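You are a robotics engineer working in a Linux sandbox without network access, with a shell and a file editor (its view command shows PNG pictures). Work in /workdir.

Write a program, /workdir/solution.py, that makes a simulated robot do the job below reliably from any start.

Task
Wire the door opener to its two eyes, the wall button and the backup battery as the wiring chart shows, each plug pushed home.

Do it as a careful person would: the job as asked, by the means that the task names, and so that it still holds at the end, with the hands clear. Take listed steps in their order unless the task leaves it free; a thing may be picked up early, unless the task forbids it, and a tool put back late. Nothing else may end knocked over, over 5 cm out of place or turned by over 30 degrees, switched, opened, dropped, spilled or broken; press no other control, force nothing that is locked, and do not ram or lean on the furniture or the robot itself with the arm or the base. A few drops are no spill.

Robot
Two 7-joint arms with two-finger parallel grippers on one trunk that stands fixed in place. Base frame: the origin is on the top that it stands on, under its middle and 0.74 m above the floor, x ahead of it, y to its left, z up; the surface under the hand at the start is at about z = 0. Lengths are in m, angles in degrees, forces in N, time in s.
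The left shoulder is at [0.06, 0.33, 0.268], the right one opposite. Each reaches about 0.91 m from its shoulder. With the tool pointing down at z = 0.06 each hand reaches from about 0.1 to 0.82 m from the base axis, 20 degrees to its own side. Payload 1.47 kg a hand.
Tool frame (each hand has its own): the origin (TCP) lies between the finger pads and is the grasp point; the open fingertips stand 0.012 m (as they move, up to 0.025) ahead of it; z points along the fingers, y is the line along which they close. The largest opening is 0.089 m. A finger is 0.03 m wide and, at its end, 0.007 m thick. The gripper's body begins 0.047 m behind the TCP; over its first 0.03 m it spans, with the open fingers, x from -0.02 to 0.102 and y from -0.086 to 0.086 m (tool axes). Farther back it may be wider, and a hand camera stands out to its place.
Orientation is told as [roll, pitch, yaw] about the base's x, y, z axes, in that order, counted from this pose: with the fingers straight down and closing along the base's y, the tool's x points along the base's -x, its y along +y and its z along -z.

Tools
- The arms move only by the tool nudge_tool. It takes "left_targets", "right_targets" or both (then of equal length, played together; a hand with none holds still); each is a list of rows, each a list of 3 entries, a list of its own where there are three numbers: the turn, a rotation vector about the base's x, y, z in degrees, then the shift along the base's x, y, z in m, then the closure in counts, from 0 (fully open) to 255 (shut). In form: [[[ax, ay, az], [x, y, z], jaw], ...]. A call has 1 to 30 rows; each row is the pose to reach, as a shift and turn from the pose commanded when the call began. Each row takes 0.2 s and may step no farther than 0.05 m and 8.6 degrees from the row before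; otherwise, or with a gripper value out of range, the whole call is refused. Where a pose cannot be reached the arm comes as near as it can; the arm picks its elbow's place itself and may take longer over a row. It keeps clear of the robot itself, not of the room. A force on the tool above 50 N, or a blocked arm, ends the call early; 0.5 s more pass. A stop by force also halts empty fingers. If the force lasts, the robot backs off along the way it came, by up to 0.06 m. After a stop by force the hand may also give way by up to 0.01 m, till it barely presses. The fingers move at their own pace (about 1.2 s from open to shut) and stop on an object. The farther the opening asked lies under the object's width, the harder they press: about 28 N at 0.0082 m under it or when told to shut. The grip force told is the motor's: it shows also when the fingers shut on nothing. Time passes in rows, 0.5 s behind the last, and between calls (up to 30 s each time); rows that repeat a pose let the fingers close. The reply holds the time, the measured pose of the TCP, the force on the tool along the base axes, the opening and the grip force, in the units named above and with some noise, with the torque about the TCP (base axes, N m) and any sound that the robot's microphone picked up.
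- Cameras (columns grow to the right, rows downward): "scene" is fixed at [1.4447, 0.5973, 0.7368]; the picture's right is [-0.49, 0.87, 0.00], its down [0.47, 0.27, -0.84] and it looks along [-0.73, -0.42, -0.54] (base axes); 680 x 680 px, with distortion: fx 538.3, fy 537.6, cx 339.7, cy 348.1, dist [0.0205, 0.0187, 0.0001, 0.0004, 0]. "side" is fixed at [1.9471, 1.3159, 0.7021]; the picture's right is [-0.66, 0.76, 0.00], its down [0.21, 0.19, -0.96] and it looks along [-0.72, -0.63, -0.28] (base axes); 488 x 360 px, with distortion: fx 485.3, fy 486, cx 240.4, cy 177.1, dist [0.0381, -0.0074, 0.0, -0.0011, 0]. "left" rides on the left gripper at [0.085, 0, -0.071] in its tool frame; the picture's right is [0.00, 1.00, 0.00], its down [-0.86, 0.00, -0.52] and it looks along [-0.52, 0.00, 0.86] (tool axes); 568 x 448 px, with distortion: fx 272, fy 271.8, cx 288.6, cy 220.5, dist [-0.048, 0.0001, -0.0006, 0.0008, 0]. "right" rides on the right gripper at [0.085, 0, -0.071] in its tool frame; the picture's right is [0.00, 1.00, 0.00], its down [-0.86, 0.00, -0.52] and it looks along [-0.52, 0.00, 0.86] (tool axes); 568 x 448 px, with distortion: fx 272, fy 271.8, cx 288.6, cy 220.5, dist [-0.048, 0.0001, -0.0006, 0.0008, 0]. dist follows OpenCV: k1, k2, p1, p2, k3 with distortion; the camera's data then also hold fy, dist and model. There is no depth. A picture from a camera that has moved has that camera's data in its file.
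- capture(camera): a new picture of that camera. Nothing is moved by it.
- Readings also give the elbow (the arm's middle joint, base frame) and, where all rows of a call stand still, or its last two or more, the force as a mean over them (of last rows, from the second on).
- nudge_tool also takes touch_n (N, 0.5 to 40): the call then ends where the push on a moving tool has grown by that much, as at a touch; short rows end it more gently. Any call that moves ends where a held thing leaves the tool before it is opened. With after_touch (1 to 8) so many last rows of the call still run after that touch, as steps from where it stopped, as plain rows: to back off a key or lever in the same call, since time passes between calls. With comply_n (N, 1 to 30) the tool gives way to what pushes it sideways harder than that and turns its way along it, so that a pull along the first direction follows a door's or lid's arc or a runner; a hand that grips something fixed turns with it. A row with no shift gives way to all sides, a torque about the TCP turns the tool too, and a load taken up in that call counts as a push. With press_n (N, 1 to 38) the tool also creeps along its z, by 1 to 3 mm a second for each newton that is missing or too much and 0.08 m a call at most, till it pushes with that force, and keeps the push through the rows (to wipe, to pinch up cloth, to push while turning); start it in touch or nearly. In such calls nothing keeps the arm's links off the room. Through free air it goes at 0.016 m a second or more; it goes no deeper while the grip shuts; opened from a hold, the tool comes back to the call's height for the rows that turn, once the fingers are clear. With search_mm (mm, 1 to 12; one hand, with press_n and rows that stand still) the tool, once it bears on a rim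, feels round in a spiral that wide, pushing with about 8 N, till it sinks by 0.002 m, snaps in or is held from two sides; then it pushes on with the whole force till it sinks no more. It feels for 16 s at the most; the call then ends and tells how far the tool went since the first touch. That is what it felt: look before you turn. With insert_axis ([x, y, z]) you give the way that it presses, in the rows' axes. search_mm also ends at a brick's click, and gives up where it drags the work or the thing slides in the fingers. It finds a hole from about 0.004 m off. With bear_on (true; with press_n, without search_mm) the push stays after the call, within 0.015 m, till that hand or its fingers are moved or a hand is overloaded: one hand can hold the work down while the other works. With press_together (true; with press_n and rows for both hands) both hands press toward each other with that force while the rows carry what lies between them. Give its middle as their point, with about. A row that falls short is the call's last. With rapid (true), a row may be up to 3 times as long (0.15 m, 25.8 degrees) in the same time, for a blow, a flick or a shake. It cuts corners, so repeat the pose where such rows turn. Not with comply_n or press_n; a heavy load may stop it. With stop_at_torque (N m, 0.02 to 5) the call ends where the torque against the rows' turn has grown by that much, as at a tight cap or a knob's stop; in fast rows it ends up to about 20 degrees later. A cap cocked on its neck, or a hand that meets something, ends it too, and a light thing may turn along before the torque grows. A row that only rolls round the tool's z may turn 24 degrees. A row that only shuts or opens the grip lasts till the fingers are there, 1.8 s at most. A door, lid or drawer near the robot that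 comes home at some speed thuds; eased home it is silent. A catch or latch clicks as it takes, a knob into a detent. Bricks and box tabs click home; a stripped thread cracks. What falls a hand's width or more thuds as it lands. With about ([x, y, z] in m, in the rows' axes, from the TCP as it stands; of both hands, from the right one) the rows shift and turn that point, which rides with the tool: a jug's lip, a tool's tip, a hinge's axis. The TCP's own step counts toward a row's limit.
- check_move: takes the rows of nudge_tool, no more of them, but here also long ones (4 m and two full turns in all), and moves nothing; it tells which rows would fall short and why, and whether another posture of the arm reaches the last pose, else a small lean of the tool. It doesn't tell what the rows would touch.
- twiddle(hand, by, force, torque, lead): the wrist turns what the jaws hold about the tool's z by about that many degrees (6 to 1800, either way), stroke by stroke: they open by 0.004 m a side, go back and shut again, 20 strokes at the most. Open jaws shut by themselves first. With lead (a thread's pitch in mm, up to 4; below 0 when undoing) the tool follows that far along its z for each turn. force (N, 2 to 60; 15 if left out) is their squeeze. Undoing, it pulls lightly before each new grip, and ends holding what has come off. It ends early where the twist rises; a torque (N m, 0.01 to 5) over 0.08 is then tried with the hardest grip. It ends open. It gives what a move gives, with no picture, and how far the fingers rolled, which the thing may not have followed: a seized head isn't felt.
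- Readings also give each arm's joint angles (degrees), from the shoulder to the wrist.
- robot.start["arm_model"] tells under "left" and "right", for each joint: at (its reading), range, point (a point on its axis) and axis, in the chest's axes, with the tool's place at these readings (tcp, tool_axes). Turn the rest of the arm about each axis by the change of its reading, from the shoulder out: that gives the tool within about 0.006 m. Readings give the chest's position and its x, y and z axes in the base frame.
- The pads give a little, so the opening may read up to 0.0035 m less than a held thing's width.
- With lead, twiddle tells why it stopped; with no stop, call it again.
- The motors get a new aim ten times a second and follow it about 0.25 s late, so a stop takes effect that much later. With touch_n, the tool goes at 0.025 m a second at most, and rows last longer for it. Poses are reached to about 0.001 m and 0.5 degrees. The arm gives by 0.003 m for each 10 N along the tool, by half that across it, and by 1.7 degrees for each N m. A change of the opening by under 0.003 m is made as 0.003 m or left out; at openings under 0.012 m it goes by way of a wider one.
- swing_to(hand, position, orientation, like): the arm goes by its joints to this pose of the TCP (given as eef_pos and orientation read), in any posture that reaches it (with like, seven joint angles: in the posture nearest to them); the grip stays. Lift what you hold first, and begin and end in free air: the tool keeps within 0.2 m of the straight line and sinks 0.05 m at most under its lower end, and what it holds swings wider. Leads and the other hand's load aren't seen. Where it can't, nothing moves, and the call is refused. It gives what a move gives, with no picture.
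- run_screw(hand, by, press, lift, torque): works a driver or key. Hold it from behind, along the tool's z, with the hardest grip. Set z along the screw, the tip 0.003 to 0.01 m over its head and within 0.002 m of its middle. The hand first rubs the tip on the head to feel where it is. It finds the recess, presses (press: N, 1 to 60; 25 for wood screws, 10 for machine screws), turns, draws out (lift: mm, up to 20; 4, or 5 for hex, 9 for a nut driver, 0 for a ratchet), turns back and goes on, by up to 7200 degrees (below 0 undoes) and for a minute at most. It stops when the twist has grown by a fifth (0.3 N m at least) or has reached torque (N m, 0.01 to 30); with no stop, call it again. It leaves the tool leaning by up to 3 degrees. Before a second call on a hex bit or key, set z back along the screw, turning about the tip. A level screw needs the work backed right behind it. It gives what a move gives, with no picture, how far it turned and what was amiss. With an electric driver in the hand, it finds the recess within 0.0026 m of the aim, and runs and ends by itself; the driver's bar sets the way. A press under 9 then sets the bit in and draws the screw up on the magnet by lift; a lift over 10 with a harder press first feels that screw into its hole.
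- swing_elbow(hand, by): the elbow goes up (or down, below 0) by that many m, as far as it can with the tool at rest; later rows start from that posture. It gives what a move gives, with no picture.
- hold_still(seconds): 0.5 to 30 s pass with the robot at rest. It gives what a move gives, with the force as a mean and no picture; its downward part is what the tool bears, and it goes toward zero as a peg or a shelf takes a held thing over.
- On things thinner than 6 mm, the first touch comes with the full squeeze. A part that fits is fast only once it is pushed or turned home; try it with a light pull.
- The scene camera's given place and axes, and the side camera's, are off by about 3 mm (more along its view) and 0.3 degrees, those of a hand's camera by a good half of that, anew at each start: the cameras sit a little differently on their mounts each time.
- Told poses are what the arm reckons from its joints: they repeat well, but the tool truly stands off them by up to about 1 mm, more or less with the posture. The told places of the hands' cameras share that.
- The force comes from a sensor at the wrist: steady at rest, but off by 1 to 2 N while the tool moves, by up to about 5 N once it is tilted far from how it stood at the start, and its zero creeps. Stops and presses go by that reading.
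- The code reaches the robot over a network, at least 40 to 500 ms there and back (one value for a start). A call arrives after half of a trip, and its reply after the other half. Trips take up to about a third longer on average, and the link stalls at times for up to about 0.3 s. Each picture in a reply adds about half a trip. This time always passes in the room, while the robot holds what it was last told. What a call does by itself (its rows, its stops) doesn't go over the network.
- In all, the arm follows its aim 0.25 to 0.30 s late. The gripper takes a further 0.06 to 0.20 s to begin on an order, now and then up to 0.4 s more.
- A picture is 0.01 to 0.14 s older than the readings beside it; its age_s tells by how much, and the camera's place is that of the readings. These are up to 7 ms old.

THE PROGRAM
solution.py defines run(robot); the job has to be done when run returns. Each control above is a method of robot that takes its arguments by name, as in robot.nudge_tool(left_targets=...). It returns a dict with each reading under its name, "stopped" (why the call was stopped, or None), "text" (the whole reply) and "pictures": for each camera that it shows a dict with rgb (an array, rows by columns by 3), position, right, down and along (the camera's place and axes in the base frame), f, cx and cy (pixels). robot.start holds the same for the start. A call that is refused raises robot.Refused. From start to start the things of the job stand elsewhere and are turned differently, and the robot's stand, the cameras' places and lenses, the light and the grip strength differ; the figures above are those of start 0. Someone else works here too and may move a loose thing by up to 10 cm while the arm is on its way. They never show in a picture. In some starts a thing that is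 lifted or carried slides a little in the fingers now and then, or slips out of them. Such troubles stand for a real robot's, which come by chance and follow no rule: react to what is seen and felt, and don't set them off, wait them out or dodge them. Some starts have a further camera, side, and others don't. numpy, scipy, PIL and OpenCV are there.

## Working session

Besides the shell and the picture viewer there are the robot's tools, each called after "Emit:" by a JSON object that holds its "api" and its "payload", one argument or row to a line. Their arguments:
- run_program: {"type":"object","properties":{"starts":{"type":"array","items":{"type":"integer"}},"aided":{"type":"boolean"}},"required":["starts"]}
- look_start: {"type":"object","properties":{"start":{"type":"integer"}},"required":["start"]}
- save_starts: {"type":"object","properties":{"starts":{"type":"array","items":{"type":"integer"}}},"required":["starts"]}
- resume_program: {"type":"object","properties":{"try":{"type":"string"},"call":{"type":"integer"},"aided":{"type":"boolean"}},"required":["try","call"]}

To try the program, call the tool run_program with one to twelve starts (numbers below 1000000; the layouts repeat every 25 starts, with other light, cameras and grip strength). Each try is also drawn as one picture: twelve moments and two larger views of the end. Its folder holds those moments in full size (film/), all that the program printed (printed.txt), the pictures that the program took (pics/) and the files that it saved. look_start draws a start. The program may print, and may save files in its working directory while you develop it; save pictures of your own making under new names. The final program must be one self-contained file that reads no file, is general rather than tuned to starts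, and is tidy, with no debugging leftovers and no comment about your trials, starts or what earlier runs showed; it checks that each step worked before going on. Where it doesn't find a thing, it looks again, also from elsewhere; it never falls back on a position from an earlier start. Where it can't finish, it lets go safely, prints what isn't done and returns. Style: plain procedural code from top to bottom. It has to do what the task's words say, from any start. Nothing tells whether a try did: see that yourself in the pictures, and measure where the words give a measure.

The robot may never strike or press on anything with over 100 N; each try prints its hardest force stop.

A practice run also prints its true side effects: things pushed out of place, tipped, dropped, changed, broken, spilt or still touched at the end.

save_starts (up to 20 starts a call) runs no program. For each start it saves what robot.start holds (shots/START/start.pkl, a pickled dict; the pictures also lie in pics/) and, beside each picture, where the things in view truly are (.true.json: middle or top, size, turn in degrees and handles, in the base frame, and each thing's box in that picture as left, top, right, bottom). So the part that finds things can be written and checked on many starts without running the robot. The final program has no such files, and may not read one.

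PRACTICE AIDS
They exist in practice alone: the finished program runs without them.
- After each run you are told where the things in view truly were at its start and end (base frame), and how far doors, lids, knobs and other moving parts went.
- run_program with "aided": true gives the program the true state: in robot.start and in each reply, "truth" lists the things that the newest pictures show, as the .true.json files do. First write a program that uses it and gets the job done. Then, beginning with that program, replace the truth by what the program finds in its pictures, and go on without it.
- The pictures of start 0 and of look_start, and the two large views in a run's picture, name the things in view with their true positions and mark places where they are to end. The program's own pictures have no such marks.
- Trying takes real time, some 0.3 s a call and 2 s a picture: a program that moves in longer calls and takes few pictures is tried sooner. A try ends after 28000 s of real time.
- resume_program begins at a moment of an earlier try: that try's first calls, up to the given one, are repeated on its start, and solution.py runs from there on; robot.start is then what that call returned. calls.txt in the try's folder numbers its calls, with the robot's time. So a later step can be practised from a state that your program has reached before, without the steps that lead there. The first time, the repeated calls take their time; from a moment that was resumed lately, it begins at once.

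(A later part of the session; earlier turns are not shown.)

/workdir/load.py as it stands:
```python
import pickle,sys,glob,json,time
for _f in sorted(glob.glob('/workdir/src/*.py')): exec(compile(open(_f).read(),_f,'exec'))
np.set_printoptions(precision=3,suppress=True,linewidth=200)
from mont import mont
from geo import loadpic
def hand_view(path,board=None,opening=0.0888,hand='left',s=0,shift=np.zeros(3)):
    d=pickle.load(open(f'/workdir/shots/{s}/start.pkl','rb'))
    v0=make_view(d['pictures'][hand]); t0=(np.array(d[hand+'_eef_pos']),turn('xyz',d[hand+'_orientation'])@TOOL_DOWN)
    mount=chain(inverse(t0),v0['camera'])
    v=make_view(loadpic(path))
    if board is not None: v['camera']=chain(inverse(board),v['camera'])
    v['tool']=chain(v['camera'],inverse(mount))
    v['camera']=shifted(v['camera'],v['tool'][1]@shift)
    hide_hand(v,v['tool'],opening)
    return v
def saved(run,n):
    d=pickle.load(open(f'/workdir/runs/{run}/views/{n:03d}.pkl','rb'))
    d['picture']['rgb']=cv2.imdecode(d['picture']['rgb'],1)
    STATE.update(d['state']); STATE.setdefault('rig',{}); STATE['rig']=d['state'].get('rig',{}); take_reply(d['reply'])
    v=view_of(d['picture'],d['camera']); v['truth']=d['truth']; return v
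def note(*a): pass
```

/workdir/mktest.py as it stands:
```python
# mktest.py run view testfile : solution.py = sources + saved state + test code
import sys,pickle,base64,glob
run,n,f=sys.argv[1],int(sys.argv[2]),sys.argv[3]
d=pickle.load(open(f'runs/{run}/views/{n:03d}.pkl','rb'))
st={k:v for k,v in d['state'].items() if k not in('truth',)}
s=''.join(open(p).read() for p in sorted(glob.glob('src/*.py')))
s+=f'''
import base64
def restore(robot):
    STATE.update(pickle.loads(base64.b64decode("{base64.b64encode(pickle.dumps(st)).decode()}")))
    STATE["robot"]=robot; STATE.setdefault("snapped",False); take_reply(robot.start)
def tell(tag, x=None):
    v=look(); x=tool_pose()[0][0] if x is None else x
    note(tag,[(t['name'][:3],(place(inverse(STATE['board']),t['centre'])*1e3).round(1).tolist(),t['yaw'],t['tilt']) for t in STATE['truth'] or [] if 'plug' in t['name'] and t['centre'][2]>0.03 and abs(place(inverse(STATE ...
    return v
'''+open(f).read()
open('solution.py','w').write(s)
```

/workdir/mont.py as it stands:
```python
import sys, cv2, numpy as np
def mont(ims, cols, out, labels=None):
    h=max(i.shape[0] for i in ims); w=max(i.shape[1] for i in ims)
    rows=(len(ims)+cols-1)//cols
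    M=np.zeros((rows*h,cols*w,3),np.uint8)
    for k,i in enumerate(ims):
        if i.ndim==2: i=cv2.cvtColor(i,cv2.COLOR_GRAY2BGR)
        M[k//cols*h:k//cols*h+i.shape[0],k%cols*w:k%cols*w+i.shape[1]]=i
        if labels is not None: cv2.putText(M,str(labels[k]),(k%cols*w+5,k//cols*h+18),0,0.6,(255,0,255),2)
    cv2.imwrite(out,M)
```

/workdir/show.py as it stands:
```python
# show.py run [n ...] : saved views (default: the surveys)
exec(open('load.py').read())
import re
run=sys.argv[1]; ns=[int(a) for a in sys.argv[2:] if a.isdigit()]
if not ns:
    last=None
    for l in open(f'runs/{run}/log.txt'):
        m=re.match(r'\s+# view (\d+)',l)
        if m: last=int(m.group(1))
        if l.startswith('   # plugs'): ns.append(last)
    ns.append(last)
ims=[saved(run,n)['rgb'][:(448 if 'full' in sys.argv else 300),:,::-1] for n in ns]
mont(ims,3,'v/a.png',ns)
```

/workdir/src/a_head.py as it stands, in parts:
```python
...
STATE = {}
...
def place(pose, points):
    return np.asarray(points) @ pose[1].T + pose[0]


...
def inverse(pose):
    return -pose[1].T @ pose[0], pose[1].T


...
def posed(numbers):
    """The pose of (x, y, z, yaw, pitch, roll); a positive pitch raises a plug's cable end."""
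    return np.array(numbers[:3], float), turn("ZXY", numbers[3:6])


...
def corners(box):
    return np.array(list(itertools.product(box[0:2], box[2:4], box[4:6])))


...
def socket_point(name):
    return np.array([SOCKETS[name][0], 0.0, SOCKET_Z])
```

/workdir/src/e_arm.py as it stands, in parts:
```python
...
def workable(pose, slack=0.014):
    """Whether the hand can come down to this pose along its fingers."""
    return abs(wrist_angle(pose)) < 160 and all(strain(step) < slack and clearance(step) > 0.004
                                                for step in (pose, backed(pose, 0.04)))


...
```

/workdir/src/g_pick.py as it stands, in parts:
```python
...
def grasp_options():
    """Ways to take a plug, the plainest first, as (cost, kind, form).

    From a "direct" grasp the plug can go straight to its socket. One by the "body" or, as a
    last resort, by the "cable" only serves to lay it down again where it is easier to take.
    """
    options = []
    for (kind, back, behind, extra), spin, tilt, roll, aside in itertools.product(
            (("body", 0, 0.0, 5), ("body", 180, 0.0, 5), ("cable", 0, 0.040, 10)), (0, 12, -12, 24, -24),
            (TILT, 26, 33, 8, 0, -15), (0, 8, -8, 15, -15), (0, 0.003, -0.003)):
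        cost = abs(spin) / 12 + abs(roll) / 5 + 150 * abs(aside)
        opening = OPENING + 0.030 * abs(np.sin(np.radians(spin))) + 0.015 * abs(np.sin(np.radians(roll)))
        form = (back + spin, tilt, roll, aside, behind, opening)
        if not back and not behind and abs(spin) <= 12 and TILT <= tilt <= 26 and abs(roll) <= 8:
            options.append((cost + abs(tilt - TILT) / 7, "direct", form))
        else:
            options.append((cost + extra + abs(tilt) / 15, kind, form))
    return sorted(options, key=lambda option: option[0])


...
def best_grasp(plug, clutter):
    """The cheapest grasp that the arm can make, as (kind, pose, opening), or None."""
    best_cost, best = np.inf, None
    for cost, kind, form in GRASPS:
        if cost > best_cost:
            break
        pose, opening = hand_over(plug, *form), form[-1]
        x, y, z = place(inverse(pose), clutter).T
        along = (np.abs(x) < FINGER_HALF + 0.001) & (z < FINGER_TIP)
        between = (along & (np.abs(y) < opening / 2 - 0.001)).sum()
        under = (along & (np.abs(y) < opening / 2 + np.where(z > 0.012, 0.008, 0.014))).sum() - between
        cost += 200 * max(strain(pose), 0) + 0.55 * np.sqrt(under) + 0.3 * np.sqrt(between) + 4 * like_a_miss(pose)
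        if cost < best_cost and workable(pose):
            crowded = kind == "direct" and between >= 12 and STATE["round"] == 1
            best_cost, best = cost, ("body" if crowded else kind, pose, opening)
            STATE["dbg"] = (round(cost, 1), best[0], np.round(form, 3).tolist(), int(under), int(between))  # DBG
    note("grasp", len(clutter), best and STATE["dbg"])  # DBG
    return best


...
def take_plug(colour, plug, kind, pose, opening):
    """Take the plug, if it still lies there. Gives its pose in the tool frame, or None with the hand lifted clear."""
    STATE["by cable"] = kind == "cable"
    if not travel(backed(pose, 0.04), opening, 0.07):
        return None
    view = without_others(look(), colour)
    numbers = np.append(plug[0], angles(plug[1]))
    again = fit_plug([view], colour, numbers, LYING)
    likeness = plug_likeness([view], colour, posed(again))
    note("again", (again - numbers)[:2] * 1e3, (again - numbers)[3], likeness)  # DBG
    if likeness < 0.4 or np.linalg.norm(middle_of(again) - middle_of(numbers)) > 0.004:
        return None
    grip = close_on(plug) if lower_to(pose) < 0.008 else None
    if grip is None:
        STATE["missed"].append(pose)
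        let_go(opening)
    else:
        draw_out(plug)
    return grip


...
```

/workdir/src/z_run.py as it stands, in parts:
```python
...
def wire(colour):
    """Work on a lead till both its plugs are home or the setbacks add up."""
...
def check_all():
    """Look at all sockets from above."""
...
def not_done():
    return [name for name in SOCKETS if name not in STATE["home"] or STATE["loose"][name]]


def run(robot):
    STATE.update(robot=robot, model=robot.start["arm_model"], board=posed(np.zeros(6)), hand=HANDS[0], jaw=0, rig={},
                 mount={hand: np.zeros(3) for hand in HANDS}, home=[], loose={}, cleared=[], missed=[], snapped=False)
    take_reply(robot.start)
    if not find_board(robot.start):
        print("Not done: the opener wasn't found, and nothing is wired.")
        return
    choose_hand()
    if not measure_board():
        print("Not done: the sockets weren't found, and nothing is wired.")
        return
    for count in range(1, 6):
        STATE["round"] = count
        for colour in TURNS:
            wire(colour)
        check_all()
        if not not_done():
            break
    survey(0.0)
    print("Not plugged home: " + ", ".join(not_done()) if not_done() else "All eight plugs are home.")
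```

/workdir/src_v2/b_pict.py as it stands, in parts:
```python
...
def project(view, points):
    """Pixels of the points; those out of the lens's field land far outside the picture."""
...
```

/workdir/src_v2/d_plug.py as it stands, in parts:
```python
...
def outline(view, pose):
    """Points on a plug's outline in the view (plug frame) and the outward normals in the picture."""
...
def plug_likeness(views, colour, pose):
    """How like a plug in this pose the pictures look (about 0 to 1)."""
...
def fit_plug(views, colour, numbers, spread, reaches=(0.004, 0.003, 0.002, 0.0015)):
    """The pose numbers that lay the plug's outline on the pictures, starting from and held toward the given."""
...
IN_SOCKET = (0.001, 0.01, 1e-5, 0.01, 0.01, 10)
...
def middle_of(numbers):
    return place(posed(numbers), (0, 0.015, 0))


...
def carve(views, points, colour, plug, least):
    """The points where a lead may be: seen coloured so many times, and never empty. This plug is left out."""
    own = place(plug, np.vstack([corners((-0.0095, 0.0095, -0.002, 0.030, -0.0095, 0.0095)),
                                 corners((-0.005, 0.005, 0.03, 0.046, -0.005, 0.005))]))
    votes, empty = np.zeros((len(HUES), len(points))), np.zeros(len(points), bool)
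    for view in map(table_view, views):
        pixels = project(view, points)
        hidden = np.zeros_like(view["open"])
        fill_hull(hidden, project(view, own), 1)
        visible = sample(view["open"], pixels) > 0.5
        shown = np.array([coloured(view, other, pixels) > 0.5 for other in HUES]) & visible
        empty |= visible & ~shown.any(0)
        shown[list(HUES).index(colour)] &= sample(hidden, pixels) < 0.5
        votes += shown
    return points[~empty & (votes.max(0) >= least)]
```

View /workdir/v/a.png

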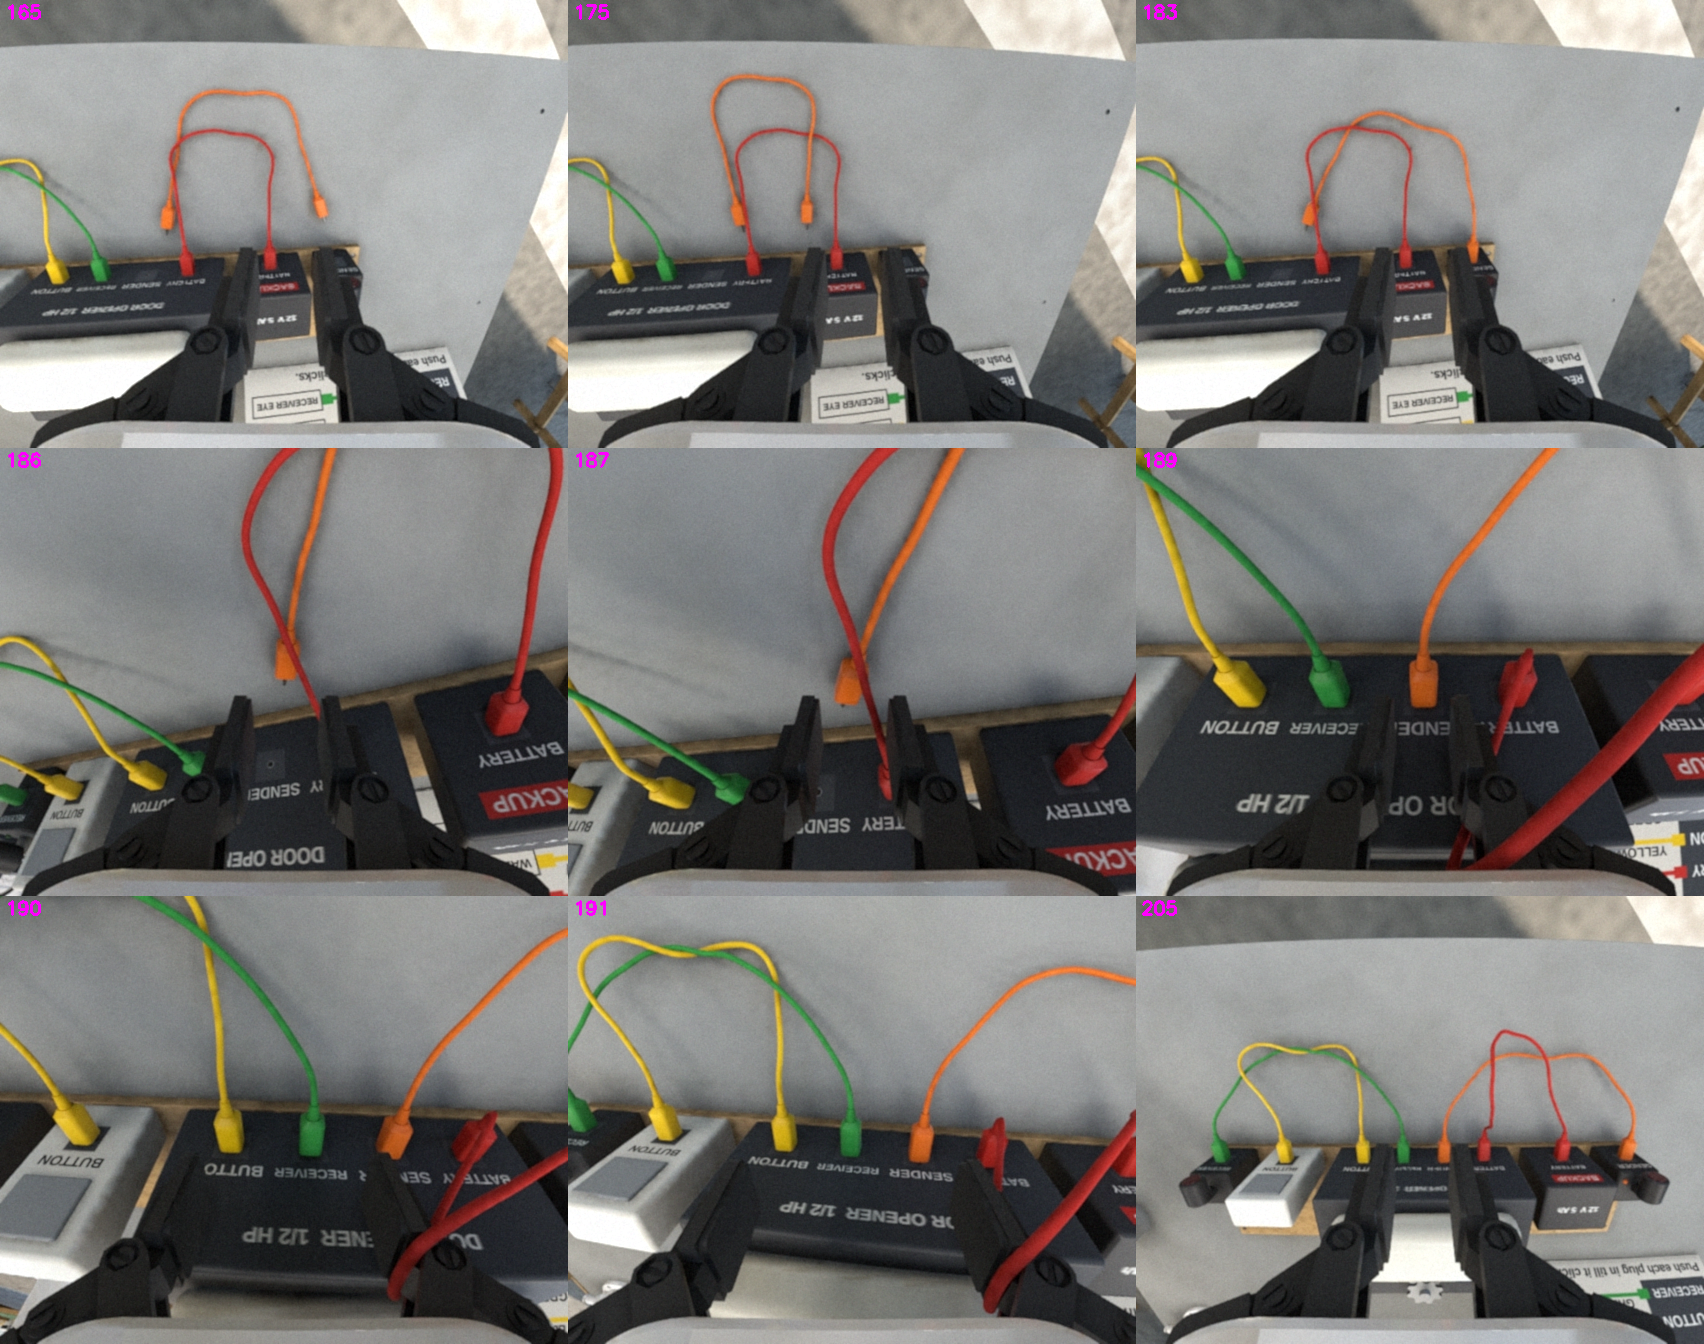

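```bash
cd /workdir && ./lg 019_start13 | awk '/FAULT drop orange/{f=1} f' | grep "# plugs\|# grasp\|# spot\|# blocker\|FAULT drop\|passed its\|left the tool\|# pressed\|blocked\|touch_n': 12.*stopped" | cut -c1-165 | sed 's/, 0.0075//g; s/, -\?0.0\(001\)\?, -\?0.0\(001\)\?\]/]/g'; N=$(grep "# view\|# plugs\|# grasp" runs/019_start13/log.txt | awk '/# view/{v=$3} /# plugs orange/{print v} /cable/{print v+1}' | tr '\n' ' '); echo $N; python show.py 019_start13 $N
```

```text
   # FAULT drop orange opener SENDER 6 7
   # plugs orange [0.2651, 0.0498, 25.2246] [0.0561, 0.0245, -5.1575]
   # grasp 478 ((9.5), 'direct', [12.0, 26.0, 0.0, -0.003, 0.0, 0.031], 163, 0)
588.4  {n: 1} | [55.1, 51.4, 36.7] [6.7, 14.7, -0.0] F [-0.4, -0.4, 1.1] w 0.0 stopped in row 1 : the held thing left the tool; the commanded pose is now the measure
   # plugs orange [0.265, 0.0498, 24.7323] [0.0504, 0.014, -14.6996]
   # grasp 173 ((0.0), 'direct', [0.0, 19.0, 0.0, 0.0, 0.0, 0.025], 0, 0)
   # FAULT drop orange sender eye 5 7
   # plugs orange [0.286, 0.0317, 22.4264] [0.052, 0.0168, -17.9653]
   # grasp 567 ((18.1), 'cable', [24.0, 8.0, 0.0, 0.0, 0.04, 0.037], 0, 344)
   # spot [0.12, 0.05, 0.0] [0.0346]
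647.8  {n: 5, 'touch_n': 12} | [69.9, 81.8, 62.0] [6.9, 8.0, -0.3] F [-0.4, 0.8, -1.0] w 0.0044 stopped in row 2 : the held thing left the tool; the commanded pose i
   # plugs orange [0.2871, 0.0321, 27.35] [0.0756, 0.0177, 10.145]
   # grasp 929 ((19.2), 'cable', [0.0, 33.0, 0.0, 0.0, 0.04, 0.025], 0, 319)
680.5  {n: 2, 'touch_n': 12} | [69.5, 96.1, 33.1] [7.3, 26.7, -0.1] F [1.1, -4.9, 3.1] w 0.0048 stopped in row 2 : touch
   # spot [0.024, 0.05, 0.0] [0.0405]
684.0  {n: 5, 'touch_n': 12} | [59.9, 101.2, 70.5] [5.3, 28.5, 0.2] F [1.7, -4.0, -1.1] w 0.0048 stopped in row 3 : touch
   # plugs orange [0.2865, 0.0321, 29.5827] [0.0703, 0.0242, 9.8731]
   # grasp 146 ((0.0), 'direct', [0.0, 19.0, 0.0, 0.0, 0.0, 0.025], 0, 0)
   # pressed [3.545, 12.018, 1.4] [0.3848, -0.7874, 0.201] True
   # plugs orange [0.0647, 0.0269, 1.5299]
   # grasp 911 ((15.5), 'direct', [12.0, 26.0, 0.0, 0.0, 0.0, 0.031], 30, 190)
   # spot [0.024, 0.05, 0.0] [0.0354]
   # plugs orange [-0.0126, 0.0951, -59.6751]
   # grasp 935 ((0.0), 'direct', [0.0, 19.0, 0.0, 0.0, 0.0, 0.025], 0, 0)
   # pressed [3.1215, 13.0083, 2.2] [0.6631, 0.3668, 0.4253] True
119 127 133 144 148 150 154 156 164 171
```

View /workdir/v/a.png

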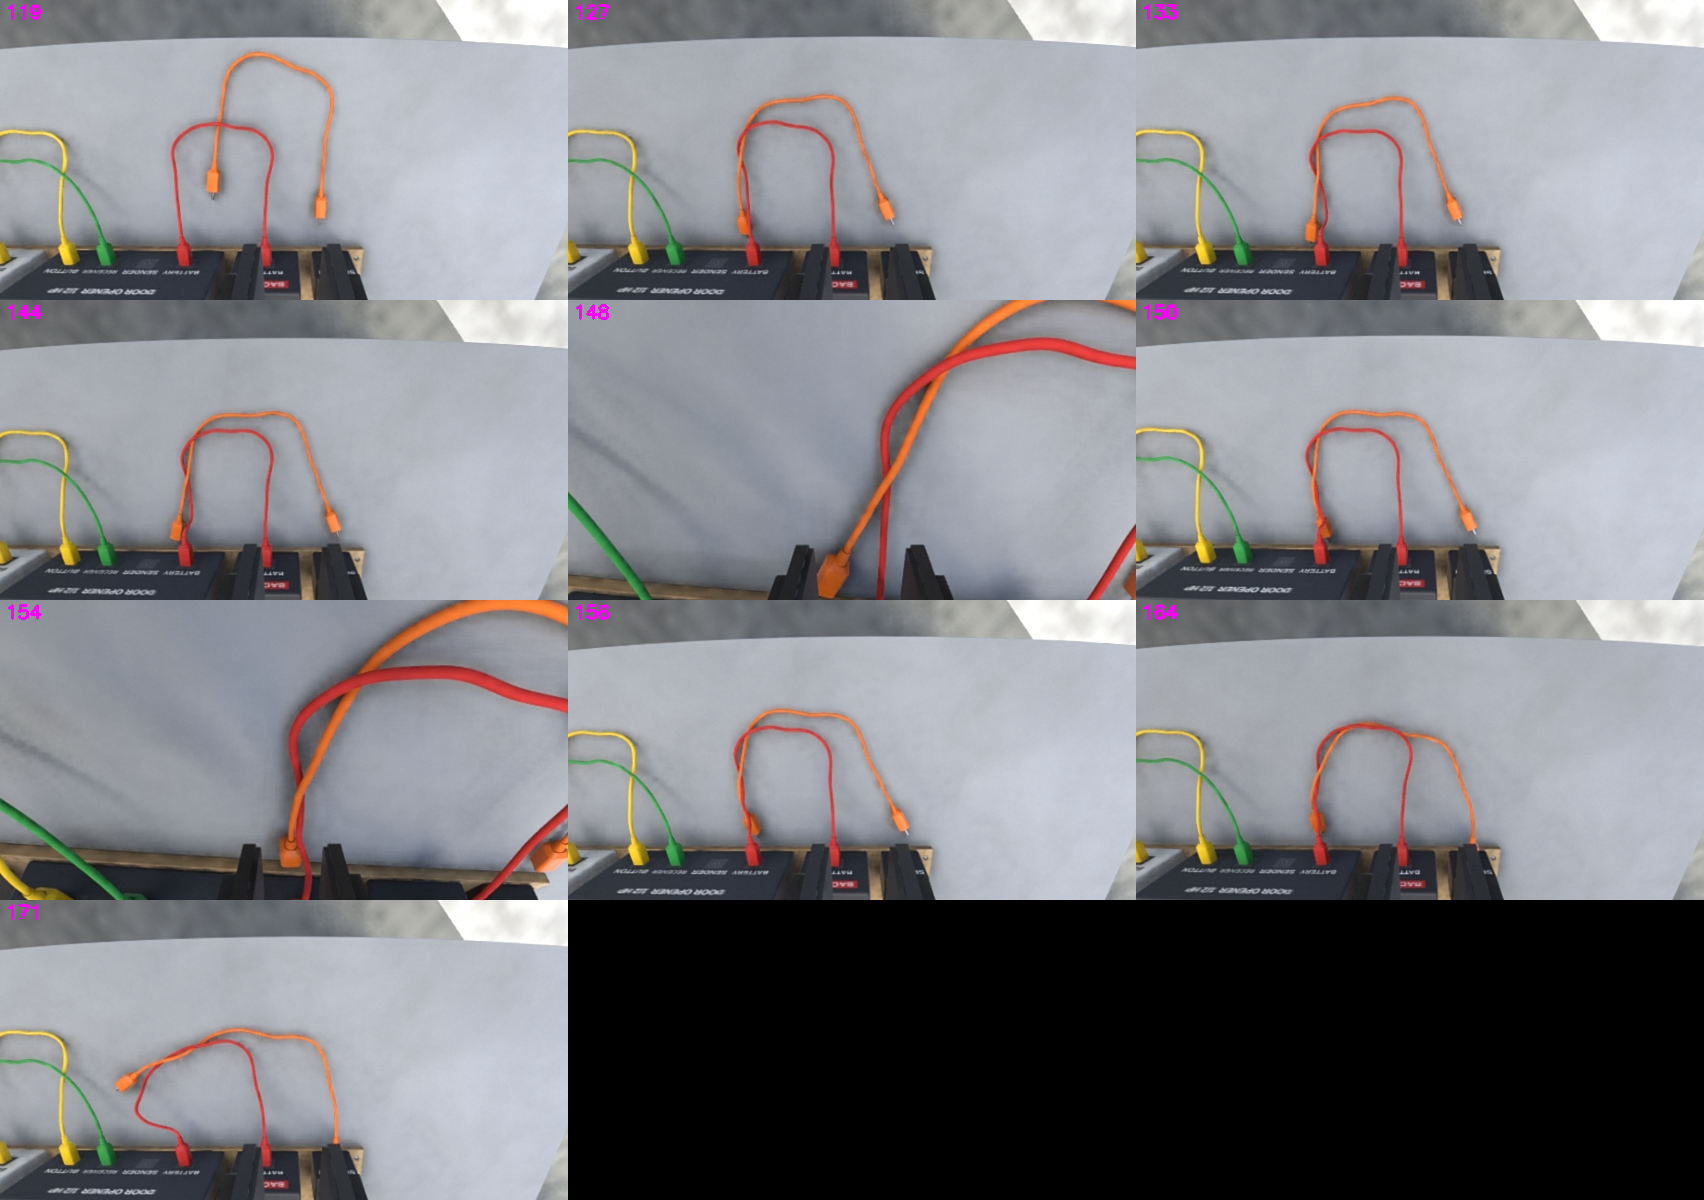

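```bash
cd /workdir && python - <<'E'
def sub(f,a,b,n=1):
    s=open(f).read(); assert s.count(a)==n,(f,a,s.count(a)); open(f,'w').write(s.replace(a,b))
g='src/g_pick.py'
sub(g,'''        if cost < best_cost and workable(pose):
            crowded = kind == "direct" and between >= 12 and STATE["round"] == 1
            best_cost, best = cost, ("body" if crowded else kind, pose, opening)
''','''        crowded = between >= 12
        if cost < best_cost and not (crowded and kind == "cable") and workable(pose):
            best_cost, best = cost, ("body" if crowded else kind, pose, opening)
''')
sub(g,'("cable", 0, 0.040, 10)','("cable", 0, 0.040, 13)')
sub('src/d_plug.py','''corners((-0.005, 0.005, 0.03, 0.046, -0.005, 0.005))]))''','''corners((-0.009, 0.009, 0.030, 0.076, -0.009, 0.005))]))''')
sub('src/z_run.py','''    for count in range(1, 6):
        STATE["round"] = count
''','''    for _ in range(5):
''')
E
grep -n "view 188" -B2 runs/018_start7/log.txt | cut -c1-100; T=$(grep -B1 "view 188" runs/018_start7/log.txt | head -1 | cut -d' ' -f1); grep -n " $T" runs/018_start7/calls.txt | head; head -3 runs/018_start7/calls.txt
cat > tt.py <<'E'
def run(robot):
    restore(robot)
    for _ in range(2):
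        wire("orange")
    check_all()
    print(not_done())
E
python mktest.py 018_start7 188 tt.py
```

```text
954-   # view 187 left
955-814.0 nudge_tool {'left_targets': 5} | [181.0, 127.5, 281.9] [-0.0, -7.0, 7.7] F [0.5, 0.5, 0.5]
956:   # view 188 left
728:728 814.0 s nudge_tool
1 10.5 s swing_to
2 13.3 s swing_to
3 16.1 s nudge_tool
```

Emit:
{"api": "resume_program", "payload": {
  "try": "018_start7",
  "call": 728,
  "aided": true
}}

```text
start 7: the program ran to its end; ended at 902 s after 78 calls; force stops 1, the hardest at 72 N; side effects: none; picture: runs/020_start7/film.png
truly, at the start (base frame, m): orange lead middle [0.795, 0.348, 0.003]; orange plug middle [0.794, 0.221, 0.008], turned 149.0 degrees; orange plug middle [0.683, 0.287, 0.008], turned 149.0 degrees; red lead middle [0.57, 0.361, 0.004]; red plug middle [0.608, 0.241, 0.008], turned 166.0 degrees; red plug middle [0.482, 0.271, 0.008], turned 166.0 degrees; yellow lead middle [0.476, 0.327, 0.003]; yellow plug middle [0.541, 0.218, 0.008], turned 180.0 degrees; yellow plug middle [0.411, 0.218, 0.008], turned -180.0 degrees; green lead middle [0.215, 0.364, 0.003]; green plug middle [0.327, 0.303, 0.008], turned -150.0 degrees; green plug middle [0.215, 0.237, 0.008], turned -150.0 degrees
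truly, at the end (base frame, m): orange lead middle [0.701, 0.263, 0.014]; orange plug middle [0.848, 0.175, 0.008], turned -139.0 degrees; orange plug middle [0.593, 0.167, 0.05], turned 180.0 degrees; red lead middle [0.688, 0.267, 0.025]; red plug middle [0.754, 0.17, 0.05], turned 180.0 degrees; red plug middle [0.647, 0.17, 0.05], turned -180.0 degrees; yellow lead middle [0.402, 0.259, 0.028]; yellow plug middle [0.484, 0.168, 0.05], turned -180.0 degrees; yellow plug middle [0.377, 0.168, 0.05], turned -180.0 degrees; green lead middle [0.405, 0.257, 0.027]; green plug middle [0.538, 0.167, 0.05], turned -179.0 degrees; green plug middle [0.286, 0.168, 0.049], turned 180.0 degrees; wiring chart middle [0.916, -0.194, 0.133], turned 180.0 degrees
['sender eye']
```

```bash
cd /workdir && ./lg 020_start7 | grep "# plugs\|# grasp\|# study" | cut -c1-170 | head -12; cat load.py; grep "# view\|# grasp" runs/020_start7/log.txt | head -8
```

```text
   # plugs orange [0.2905, 0.012, 0.0075, 41.8176, 0.0, 0.0]
   # study orange [0.2909, 0.0119, 0.0075, 40.9766, 0.0, 0.0] [0.2908, 0.0123, 0.0091, 41.2632, -3.4192, 0.786] True
   # grasp 0 ((16.2), 'cable', [-12.0, 33.0, 0.0, 0.0, 0.04, 0.031], 0, 0)
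   # plugs orange [0.2906, 0.012, 0.0075, 42.2746, 0.0, -0.0]
   # study orange [0.2912, 0.0117, 0.0075, 41.3592, -0.0, 0.0] [0.291, 0.012, 0.0091, 41.3582, -3.8688, -0.3324] True
   # grasp 0 ((16.2), 'cable', [-12.0, 33.0, 0.0, 0.0, 0.04, 0.031], 0, 0)
   # plugs orange [0.2908, 0.0117, 0.0075, 42.2516, 0.0, -0.0]
   # study orange [0.2908, 0.0121, 0.0075, 41.0545, -0.0, 0.0] [0.2908, 0.0124, 0.0092, 41.3662, -4.1755, -0.4236] True
   # grasp 0 ((16.2), 'cable', [-12.0, 33.0, 0.0, 0.0, 0.04, 0.031], 0, 0)
   # plugs orange [0.2908, 0.0124, 0.0075, 42.1781, -0.0, -0.0]
   # study orange [0.291, 0.0119, 0.0075, 41.3345, 0.0, 0.0] [0.2906, 0.0123, 0.0091, 41.3195, -2.9949, 0.2465] True
   # grasp 0 ((16.2), 'cable', [-12.0, 33.0, 0.0, 0.0, 0.04, 0.031], 0, 0)
import pickle,sys,glob,json,time
for _f in sorted(glob.glob('/workdir/src/*.py')): exec(compile(open(_f).read(),_f,'exec'))
np.set_printoptions(precision=3,suppress=True,linewidth=200)
from mont import mont
from geo import loadpic
def hand_view(path,board=None,opening=0.0888,hand='left',s=0,shift=np.zeros(3)):
    d=pickle.load(open(f'/workdir/shots/{s}/start.pkl','rb'))
    v0=make_view(d['pictures'][hand]); t0=(np.array(d[hand+'_eef_pos']),turn('xyz',d[hand+'_orientation'])@TOOL_DOWN)
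    mount=chain(inverse(t0),v0['camera'])
    v=make_view(loadpic(path))
    if board is not None: v['camera']=chain(inverse(board),v['camera'])
    v['tool']=chain(v['camera'],inverse(mount))
    v['camera']=shifted(v['camera'],v['tool'][1]@shift)
    hide_hand(v,v['tool'],opening)
    return v
def saved(run,n):
    d=pickle.load(open(f'/workdir/runs/{run}/views/{n:03d}.pkl','rb'))
    d['picture']['rgb']=cv2.imdecode(d['picture']['rgb'],1)
    STATE.update(d['state']); STATE.setdefault('rig',{}); STATE['rig']=d['state'].get('rig',{}); take_reply(d['reply'])
    v=view_of(d['picture'],d['camera']); v['truth']=d['truth']; return v
def note(*a): pass
   # view 0 left
   # view 1 left
   # view 2 left
   # view 3 left
   # view 4 left
   # grasp 0 (np.float64(16.2), 'cable', [-12.0, 33.0, 0.0, 0.0, 0.04, 0.031], 0, 0)
   # view 5 left
   # view 6 left
```

```bash
cd /workdir && ./lg 020_start7 | grep "# again" | cut -c1-170 | head -3; python show.py 020_start7 3 4 5 full
```

```text
   # again [2.8931, -3.8325] 1.8497 0.94450563
   # again [3.1465, -3.6761] 2.5845 0.94598037
   # again [2.3997, -4.1372] 0.2373 0.94302845
```

View /workdir/v/a.png

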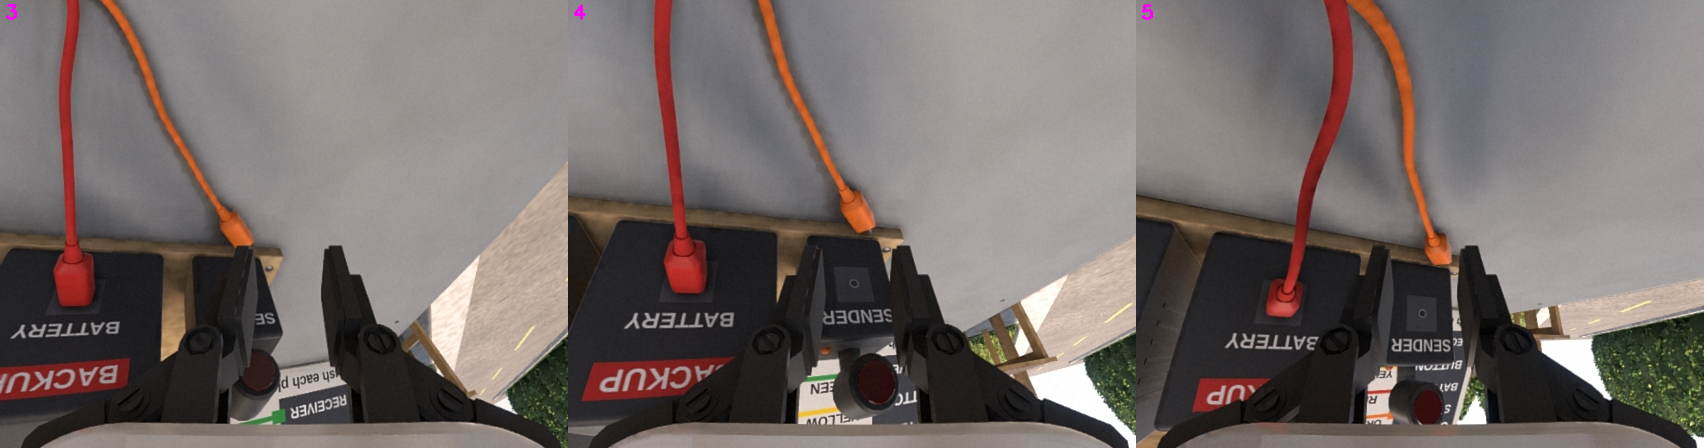

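```bash
cd /workdir && python - <<'E'
def sub(f,a,b,n=1):
    s=open(f).read(); assert s.count(a)==n,(f,a,s.count(a)); open(f,'w').write(s.replace(a,b))
g='src/g_pick.py'
sub(g,'''    if likeness < 0.4 or np.linalg.norm(middle_of(again) - middle_of(numbers)) > 0.004:
''','''    moved = np.linalg.norm(middle_of(again) - middle_of(numbers))
    if likeness < 0.4 or moved > (0.004 if kind == "direct" else 0.009):
''')
E
python mktest.py 018_start7 188 tt.py
```

```text
(no output)
```

Emit:
{"api": "resume_program", "payload": {
  "try": "018_start7",
  "call": 728,
  "aided": true
}}

```text
start 7: the program ran to its end; ended at 968 s after 118 calls; force stops 0; side effects: none; picture: runs/021_start7/film.png
truly, at the start (base frame, m): orange lead middle [0.795, 0.348, 0.003]; orange plug middle [0.794, 0.221, 0.008], turned 149.0 degrees; orange plug middle [0.683, 0.287, 0.008], turned 149.0 degrees; red lead middle [0.57, 0.361, 0.004]; red plug middle [0.608, 0.241, 0.008], turned 166.0 degrees; red plug middle [0.482, 0.271, 0.008], turned 166.0 degrees; yellow lead middle [0.476, 0.327, 0.003]; yellow plug middle [0.541, 0.218, 0.008], turned 180.0 degrees; yellow plug middle [0.411, 0.218, 0.008], turned -180.0 degrees; green lead middle [0.215, 0.364, 0.003]; green plug middle [0.327, 0.303, 0.008], turned -150.0 degrees; green plug middle [0.215, 0.237, 0.008], turned -150.0 degrees
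truly, at the end (base frame, m): orange lead middle [0.721, 0.258, 0.03]; orange plug middle [0.846, 0.167, 0.05], turned 180.0 degrees; orange plug middle [0.593, 0.167, 0.05], turned 180.0 degrees; red lead middle [0.676, 0.262, 0.024]; red plug middle [0.754, 0.17, 0.05], turned -180.0 degrees; red plug middle [0.647, 0.17, 0.05], turned -180.0 degrees; yellow lead middle [0.402, 0.259, 0.028]; yellow plug middle [0.484, 0.168, 0.05], turned -180.0 degrees; yellow plug middle [0.377, 0.168, 0.05], turned -180.0 degrees; green lead middle [0.405, 0.257, 0.027]; green plug middle [0.538, 0.167, 0.05], turned -179.0 degrees; green plug middle [0.286, 0.168, 0.049], turned 180.0 degrees; wiring chart middle [0.916, -0.194, 0.133], turned 180.0 degrees
['sender eye']
```

```bash
cd /workdir && ./lg 021_start7 | head -48 | cut -c1-190
```

```text
815.7  {n: 5} | [38.9, 124.5, 284.6] [0.0, -8.3, 0.5] F [0.1, 0.3, 0.1] w 0.0249 
817.6  {n: 5} | [181.0, 127.7, 281.3] [0.0, -7.0, 7.3] F [0.3, 0.1, 0.0] w 0.0249 
   # plugs orange [0.2909, 0.0121, 0.0075, 42.1516, 0.0, -0.0]
820.8  {n: 6} | [213.3, 39.3, 124.0] [20.2, 4.2, 7.0] F [0.4, 0.6, 0.4] w 0.0299 
823.0  {n: 3} | [275.2, 70.8, 112.6] [21.8, 10.2, 17.4] F [0.7, 0.2, 0.1] w 0.0299 
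824.3  {n: 2} | [255.3, 54.4, 88.7] [20.3, 21.0, 8.3] F [0.3, 0.6, -0.1] w 0.0299 
   # study orange [0.2911, 0.0119, 0.0075, 41.4711, 0.0, 0.0] [0.2907, 0.0124, 0.0095, 41.4987, -3.3947, -0.0546] True
   # grasp 0 ((16.2), 'cable', [-12.0, 33.0, 0.0, 0.0, 0.04, 0.031], 0, 0)
826.6  {n: 5} | [236.5, 84.7, 62.6] [29.6, 32.9, 0.3] F [0.4, 0.3, 0.2] w 0.0299 
   # again [2.1752, -3.5711] -0.2494 0.9528414
828.5  {n: 1, 'touch_n': 4} | [244.2, 72.8, 38.8] [29.6, 32.8, -0.2] F [0.3, 0.2, 0.4] w 0.0299 
830.9  {n: 9, 'touch_n': 3} | [247.0, 65.6, 29.4] [29.6, 32.9, -0.2] F [0.5, 0.0, 1.0] w 0.0299  stopped in row 9 : touch
   # touch 0.683
831.7  {n: 1} | [246.4, 67.0, 30.1] [29.6, 32.8, -0.2] F [0.3, 0.2, 0.2] w 0.0299 
833.1  {n: 1} | [246.4, 66.9, 30.1] [29.6, 33.3, -0.2] F [0.2, 0.3, 0.1] w 0.0029 
   # spot [0.144, 0.05, 0.0075, 0.0, 0.0, 0.0] [0.0402]
841.5  {n: 8, 'touch_n': 12} | [144.4, 138.9, 59.6] [-0.1, 33.3, 0.3] F [-0.0, 0.2, 0.2] w 0.0029 
843.0  {n: 1, 'touch_n': 4} | [144.2, 126.3, 40.0] [-0.1, 32.9, 0.1] F [0.1, -0.1, 0.4] w 0.0029 
844.8  {n: 8, 'touch_n': 3} | [144.1, 122.9, 33.1] [-0.1, 33.5, -0.2] F [0.4, 0.2, 1.1] w 0.0029  stopped in row 6 : touch
   # touch 2.9917
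845.6  {n: 1} | [143.6, 124.2, 34.1] [-0.0, 33.5, -0.2] F [-0.0, 0.2, 0.4] w 0.0029 
846.8  {n: 1} | [143.6, 124.2, 34.1] [-0.1, 33.5, -0.2] F [-0.2, 0.3, 0.3] w 0.0249 
848.4  {n: 1} | [142.9, 142.6, 62.2] [-0.1, 33.5, -0.2] F [-0.2, 0.2, 0.3] w 0.0249 
851.0  {n: 9} | [40.2, 123.9, 286.2] [0.1, -8.1, 0.3] F [0.3, 0.5, 0.4] w 0.0249 
853.7  {n: 5} | [180.5, 128.9, 281.6] [-0.2, -7.3, 7.9] F [0.6, 0.6, -0.1] w 0.0249 
   # plugs orange [0.1861, 0.0738, 0.0075, 21.9459, 0.0, 0.0]
856.0  {n: 5} | [128.9, 98.8, 125.1] [20.1, -0.0, -0.0] F [0.1, 0.2, 0.0] w 0.0297 
857.4  {n: 3} | [205.3, 130.4, 124.4] [20.0, 1.7, 3.3] F [0.4, 0.1, 0.0] w 0.0297 
858.7  {n: 2} | [170.1, 116.0, 93.7] [20.0, 15.8, 0.3] F [0.3, 0.5, -0.1] w 0.0297 
   # study orange [0.1862, 0.0736, 0.0075, 20.7276, 0.0001, 0.0] [0.1857, 0.0748, 0.0084, 21.0667, 2.9345, 1.56] True
   # grasp 998 ((6.7), 'body', [0.0, 19.0, 0.0, 0.0, 0.0, 0.025], 0, 498)
860.2  {n: 3} | [172.7, 109.3, 66.3] [21.0, 18.8, -0.4] F [0.2, 0.1, 0.2] w 0.0249 
   # again [-0.0304, -0.5089] -0.3269 0.7783812
862.1  {n: 1, 'touch_n': 4} | [176.1, 101.2, 39.0] [20.4, 19.2, 0.1] F [0.2, 0.3, 0.3] w 0.0249 
864.2  {n: 8, 'touch_n': 3} | [177.9, 97.5, 28.9] [20.9, 19.2, 0.1] F [0.1, 0.4, 0.7] w 0.0249  stopped in row 8 : touch
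   # touch 0.8513
865.0  {n: 1} | [177.7, 97.3, 30.0] [20.9, 19.2, 0.1] F [0.1, 0.3, 0.1] w 0.0249 
866.3  {n: 1} | [177.8, 97.3, 30.0] [20.9, 19.2, 0.1] F [0.2, 0.4, 0.0] w 0.0147 
   # spot [0.136, 0.05, 0.0075, 0.0, 0.0, 0.0] [0.0339]
871.1  {n: 6, 'touch_n': 12} | [135.5, 87.3, 63.3] [-0.1, 18.9, -0.2] F [0.9, 0.5, 0.2] w 0.0147 
872.6  {n: 1, 'touch_n': 4} | [136.4, 78.9, 41.7] [-0.1, 19.3, 0.1] F [0.3, 0.4, 0.1] w 0.0147 
875.0  {n: 9, 'touch_n': 3} | [136.4, 74.6, 29.9] [-0.1, 19.3, 0.1] F [0.5, 0.3, 0.8] w 0.0147  stopped in row 9 : touch
   # touch -0.0986
875.9  {n: 1} | [136.0, 75.5, 30.8] [-0.1, 19.3, 0.1] F [0.5, 0.4, 0.2] w 0.0147 
877.1  {n: 1} | [136.0, 75.5, 30.8] [-0.1, 19.3, 0.1] F [-0.1, 0.3, 0.0] w 0.0249 
878.7  {n: 1} | [136.4, 87.1, 65.0] [-0.1, 19.3, 0.1] F [0.2, 0.4, -0.3] w 0.0253 
881.7  {n: 8} | [39.4, 123.8, 283.3] [0.2, -7.8, 0.2] F [0.5, 0.4, -0.1] w 0.0249 
883.5  {n: 5} | [181.1, 127.9, 281.9] [-0.1, -7.4, 7.7] F [1.0, 0.3, 0.2] w 0.0249 
```

```bash
cd /workdir && ./lg 021_start7 | tail -n +49 | grep "#\|heard\|stopped" | cut -c1-190 | tail -32; ls runs/021_start7/views | tail -1
```

```text
   # plugs orange [0.1355, 0.0493, 0.0075, -0.5413, 0.0001, -0.0]
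   # study orange [0.1357, 0.0498, 0.0075, -1.8921, 0.0002, -0.0] [0.1357, 0.0516, 0.0086, -1.4065, 5.1363, 0.6179] False
   # grasp 675 ((8.2), 'direct', [0.0, 19.0, 0.0, -0.003, 0.0, 0.025], 196, 0)
   # again [0.0952, 0.4878] -0.1068 1.0
895.6  {n: 8, 'touch_n': 3} | [133.3, 74.6, 28.3] [-1.5, 14.0, -0.1] F [0.2, 0.0, 0.6] w 0.0249  stopped in row 8 : touch
   # touch 0.2913
   # held 4.8244 0.0392 0.0152 ('true-told', [0.6, -5.2, -0.5], 180.0, 89)
   # aim [0.6295, 18.0947, 1.1218]
913.4  {n: 14, 'touch_n': 6} | [274.2, 37.2, 68.5] [0.1, 18.8, 20.3] F [2.0, 0.7, 1.3] w 0.0147  stopped in row 9 : touch
   # bears [0.6601, 12.2948, 1.0218]
920.0  {n: 1} | [274.3, 32.9, 68.5] [0.1, 19.0, 20.0] F [3.9, 9.1, 5.2] w 0.0147 heard: snap 
   # pressed [1.661, 7.4089, 3.6] [0.7828, 7.9954, 1.0218] True
   # stands sender eye [0.2792, 0.0034, 0.05, -0.0, -0.0, -3.8426] 1.0
   # stands wall button [-0.1883, -0.0006, 0.05, 0.0001, -0.0, -21.1772] 1.0
   # stands receiver eye [-0.2802, -0.0002, 0.05, -0.0001, -0.0, -16.6235] 1.0
   # stands opener BATTERY [0.0804, 0.0004, 0.05, 0.0002, -0.0001, -41.8] 1.0
   # stands opener BUTTON [-0.0816, -0.0004, 0.05, 0.0, 0.0, -23.9575] 1.0
   # stands opener RECEIVER [-0.0276, -0.0005, 0.05, 0.0001, -0.0, -12.7594] 1.0
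   # stands opener SENDER [0.027, -0.0002, 0.05, 0.0001, -0.0, -27.4157] 0.9887374
   # stands backup battery [0.188, 0.0008, 0.05, 0.0001, -0.0, -14.7228] 1.0
   # stands sender eye [0.2792, 0.0022, 0.05, 0.0002, -0.0001, -35.7045] 0.98487985
   # aim [-0.2201, 7.676, -0.8894]
   # bears [0.6116, 1.6803, -0.0894]
963.8  {n: 1} | [275.3, 52.3, 63.5] [-0.1, 18.9, 19.9] F [-0.3, 3.2, 0.2] w 0.0103  stopped in row 1 : the arm was blocked; the commanded pose is now the measured one
964.8  {n: 1} | [275.2, 53.2, 63.0] [-0.2, 18.9, 20.0] F [0.6, 0.5, -0.1] w 0.0099  stopped in row 1 : the held thing left the tool; the commanded pose is now the measured one
   # stands sender eye [0.2805, 0.0034, 0.05, 0.0001, -0.0001, -32.7095] 1.0
023.pkl
```

```bash
cd /workdir && cat > t20.py <<'E'
exec(open('load.py').read())
ims=[]
for n in (19,22,23):
    v=saved('021_start7',n)
    print([(t['name'],(place(inverse(STATE['board']),t['centre'])*1e3).round(1),t['yaw'],t['tilt']) for t in v['truth'] if t['name']=='orange plug'])
    fits=[fit_plug([v],'orange',[*(socket_point('sender eye')+(0,out,0)),0,0,roll],IN_SOCKET) for out in (0,.005,.01) for roll in (-25,0,25)]
    print(np.array([[f[0]*1e3,f[1]*1e3,f[5],plug_likeness([v],'orange',posed(f))] for f in fits]).T)
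    im=cv2.resize(v['rgb'][:,:,::-1],None,fx=6,fy=6,interpolation=cv2.INTER_CUBIC)
    pose=posed([0.28,0,0.05,0,0,0])
    for p in project(v,place(pose,outline(v,pose)[0])): cv2.circle(im,tuple(int(a) for a in p*6+2.5),2,(255,255,0),-1)
    c=(project(v,socket_point('sender eye')+(0,.015,0))*6).astype(int)
    ims.append(im[c[1]-250:c[1]+250,c[0]-250:c[0]+250].copy())
mont(ims,3,'v/a.png',[19,22,23])
E
python t20.py; grep -h "# stands" runs/01[5-9]_*/log.txt | python -c "
import sys,re,collections,numpy as np
d=collections.defaultdict(list)
for l in sys.stdin:
    m=re.match(r'\s+# stands (.*?) (\[.*\]) (\S+)',l); v=eval(m.group(2))
    if float(m.group(3))>0.6: d[m.group(1)].append(v[1]*1e3)
for k,v in d.items(): print(k,len(v),np.percentile(v,[0,10,50,90,97,100]).round(1))"
```

```text
[('orange plug', array([280.5,  15.7,  50. ]), -179.0, 91), ('orange plug', array([28.5, 13.4, 50. ]), 180.0, 90)]
[[279.698 279.182 279.224 279.674 279.181 279.194 279.644 279.181 279.174]
 [  3.29    3.43    2.85    3.569   3.492   3.608   3.776   3.58    4.06 ]
 [-31.078  -3.843  -0.852 -31.179  -3.854  -0.849 -31.382  -3.781  -1.138]
 [  0.983   1.      1.      0.984   1.      1.      0.985   1.      1.   ]]
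[('orange plug', array([280.5,  15.7,  50. ]), -179.0, 91), ('orange plug', array([28.5, 13.4, 50. ]), 180.0, 90)]
[[279.17  279.17  279.193 279.07  279.166 279.18  278.918 279.124 279.324]
 [  2.217   2.273   2.064   2.28    2.31    2.239   2.361   2.433   2.196]
 [-35.704  -2.278   6.675 -34.308  -2.518   4.356 -32.465  -4.432  39.396]
 [  0.985   0.984   0.978   0.983   0.984   0.98    0.982   0.985   0.971]]
[('orange plug', array([281.5,  14.7,  50. ]), 180.0, 90), ('orange plug', array([28.5, 13.4, 50. ]), 180.0, 90)]
[[280.516 280.143 280.306 280.513 280.143 280.158 280.512 280.148 280.148]
 [  3.411   3.993   3.279   3.433   4.018   5.218   3.463   4.025   5.632]
 [-32.709  -4.718   9.384 -32.597  -4.751  14.421 -32.637  -4.782   8.705]
 [  1.      1.      0.994   1.      1.      0.93    1.      1.      0.937]]
backup battery 97 [-3.3 -1.5 -0.8  0.3  1.1  1.9]
opener BATTERY 97 [-2.3 -1.6 -0.6  0.6  1.4  2.4]
wall button 97 [-3.3 -2.  -1.2 -0.3  0.1  0.7]
opener BUTTON 97 [-2.4 -1.6 -0.9  0.5  0.9  1.3]
opener RECEIVER 96 [-2.  -1.5 -0.8  0.   0.6  0.8]
receiver eye 92 [-2.2 -1.7 -0.6  1.   1.7  2.2]
opener SENDER 88 [-2.8 -1.2 -0.5  0.4  0.7  1. ]
sender eye 84 [-3.8 -1.7 -0.5  0.8  1.4  1.6]
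```

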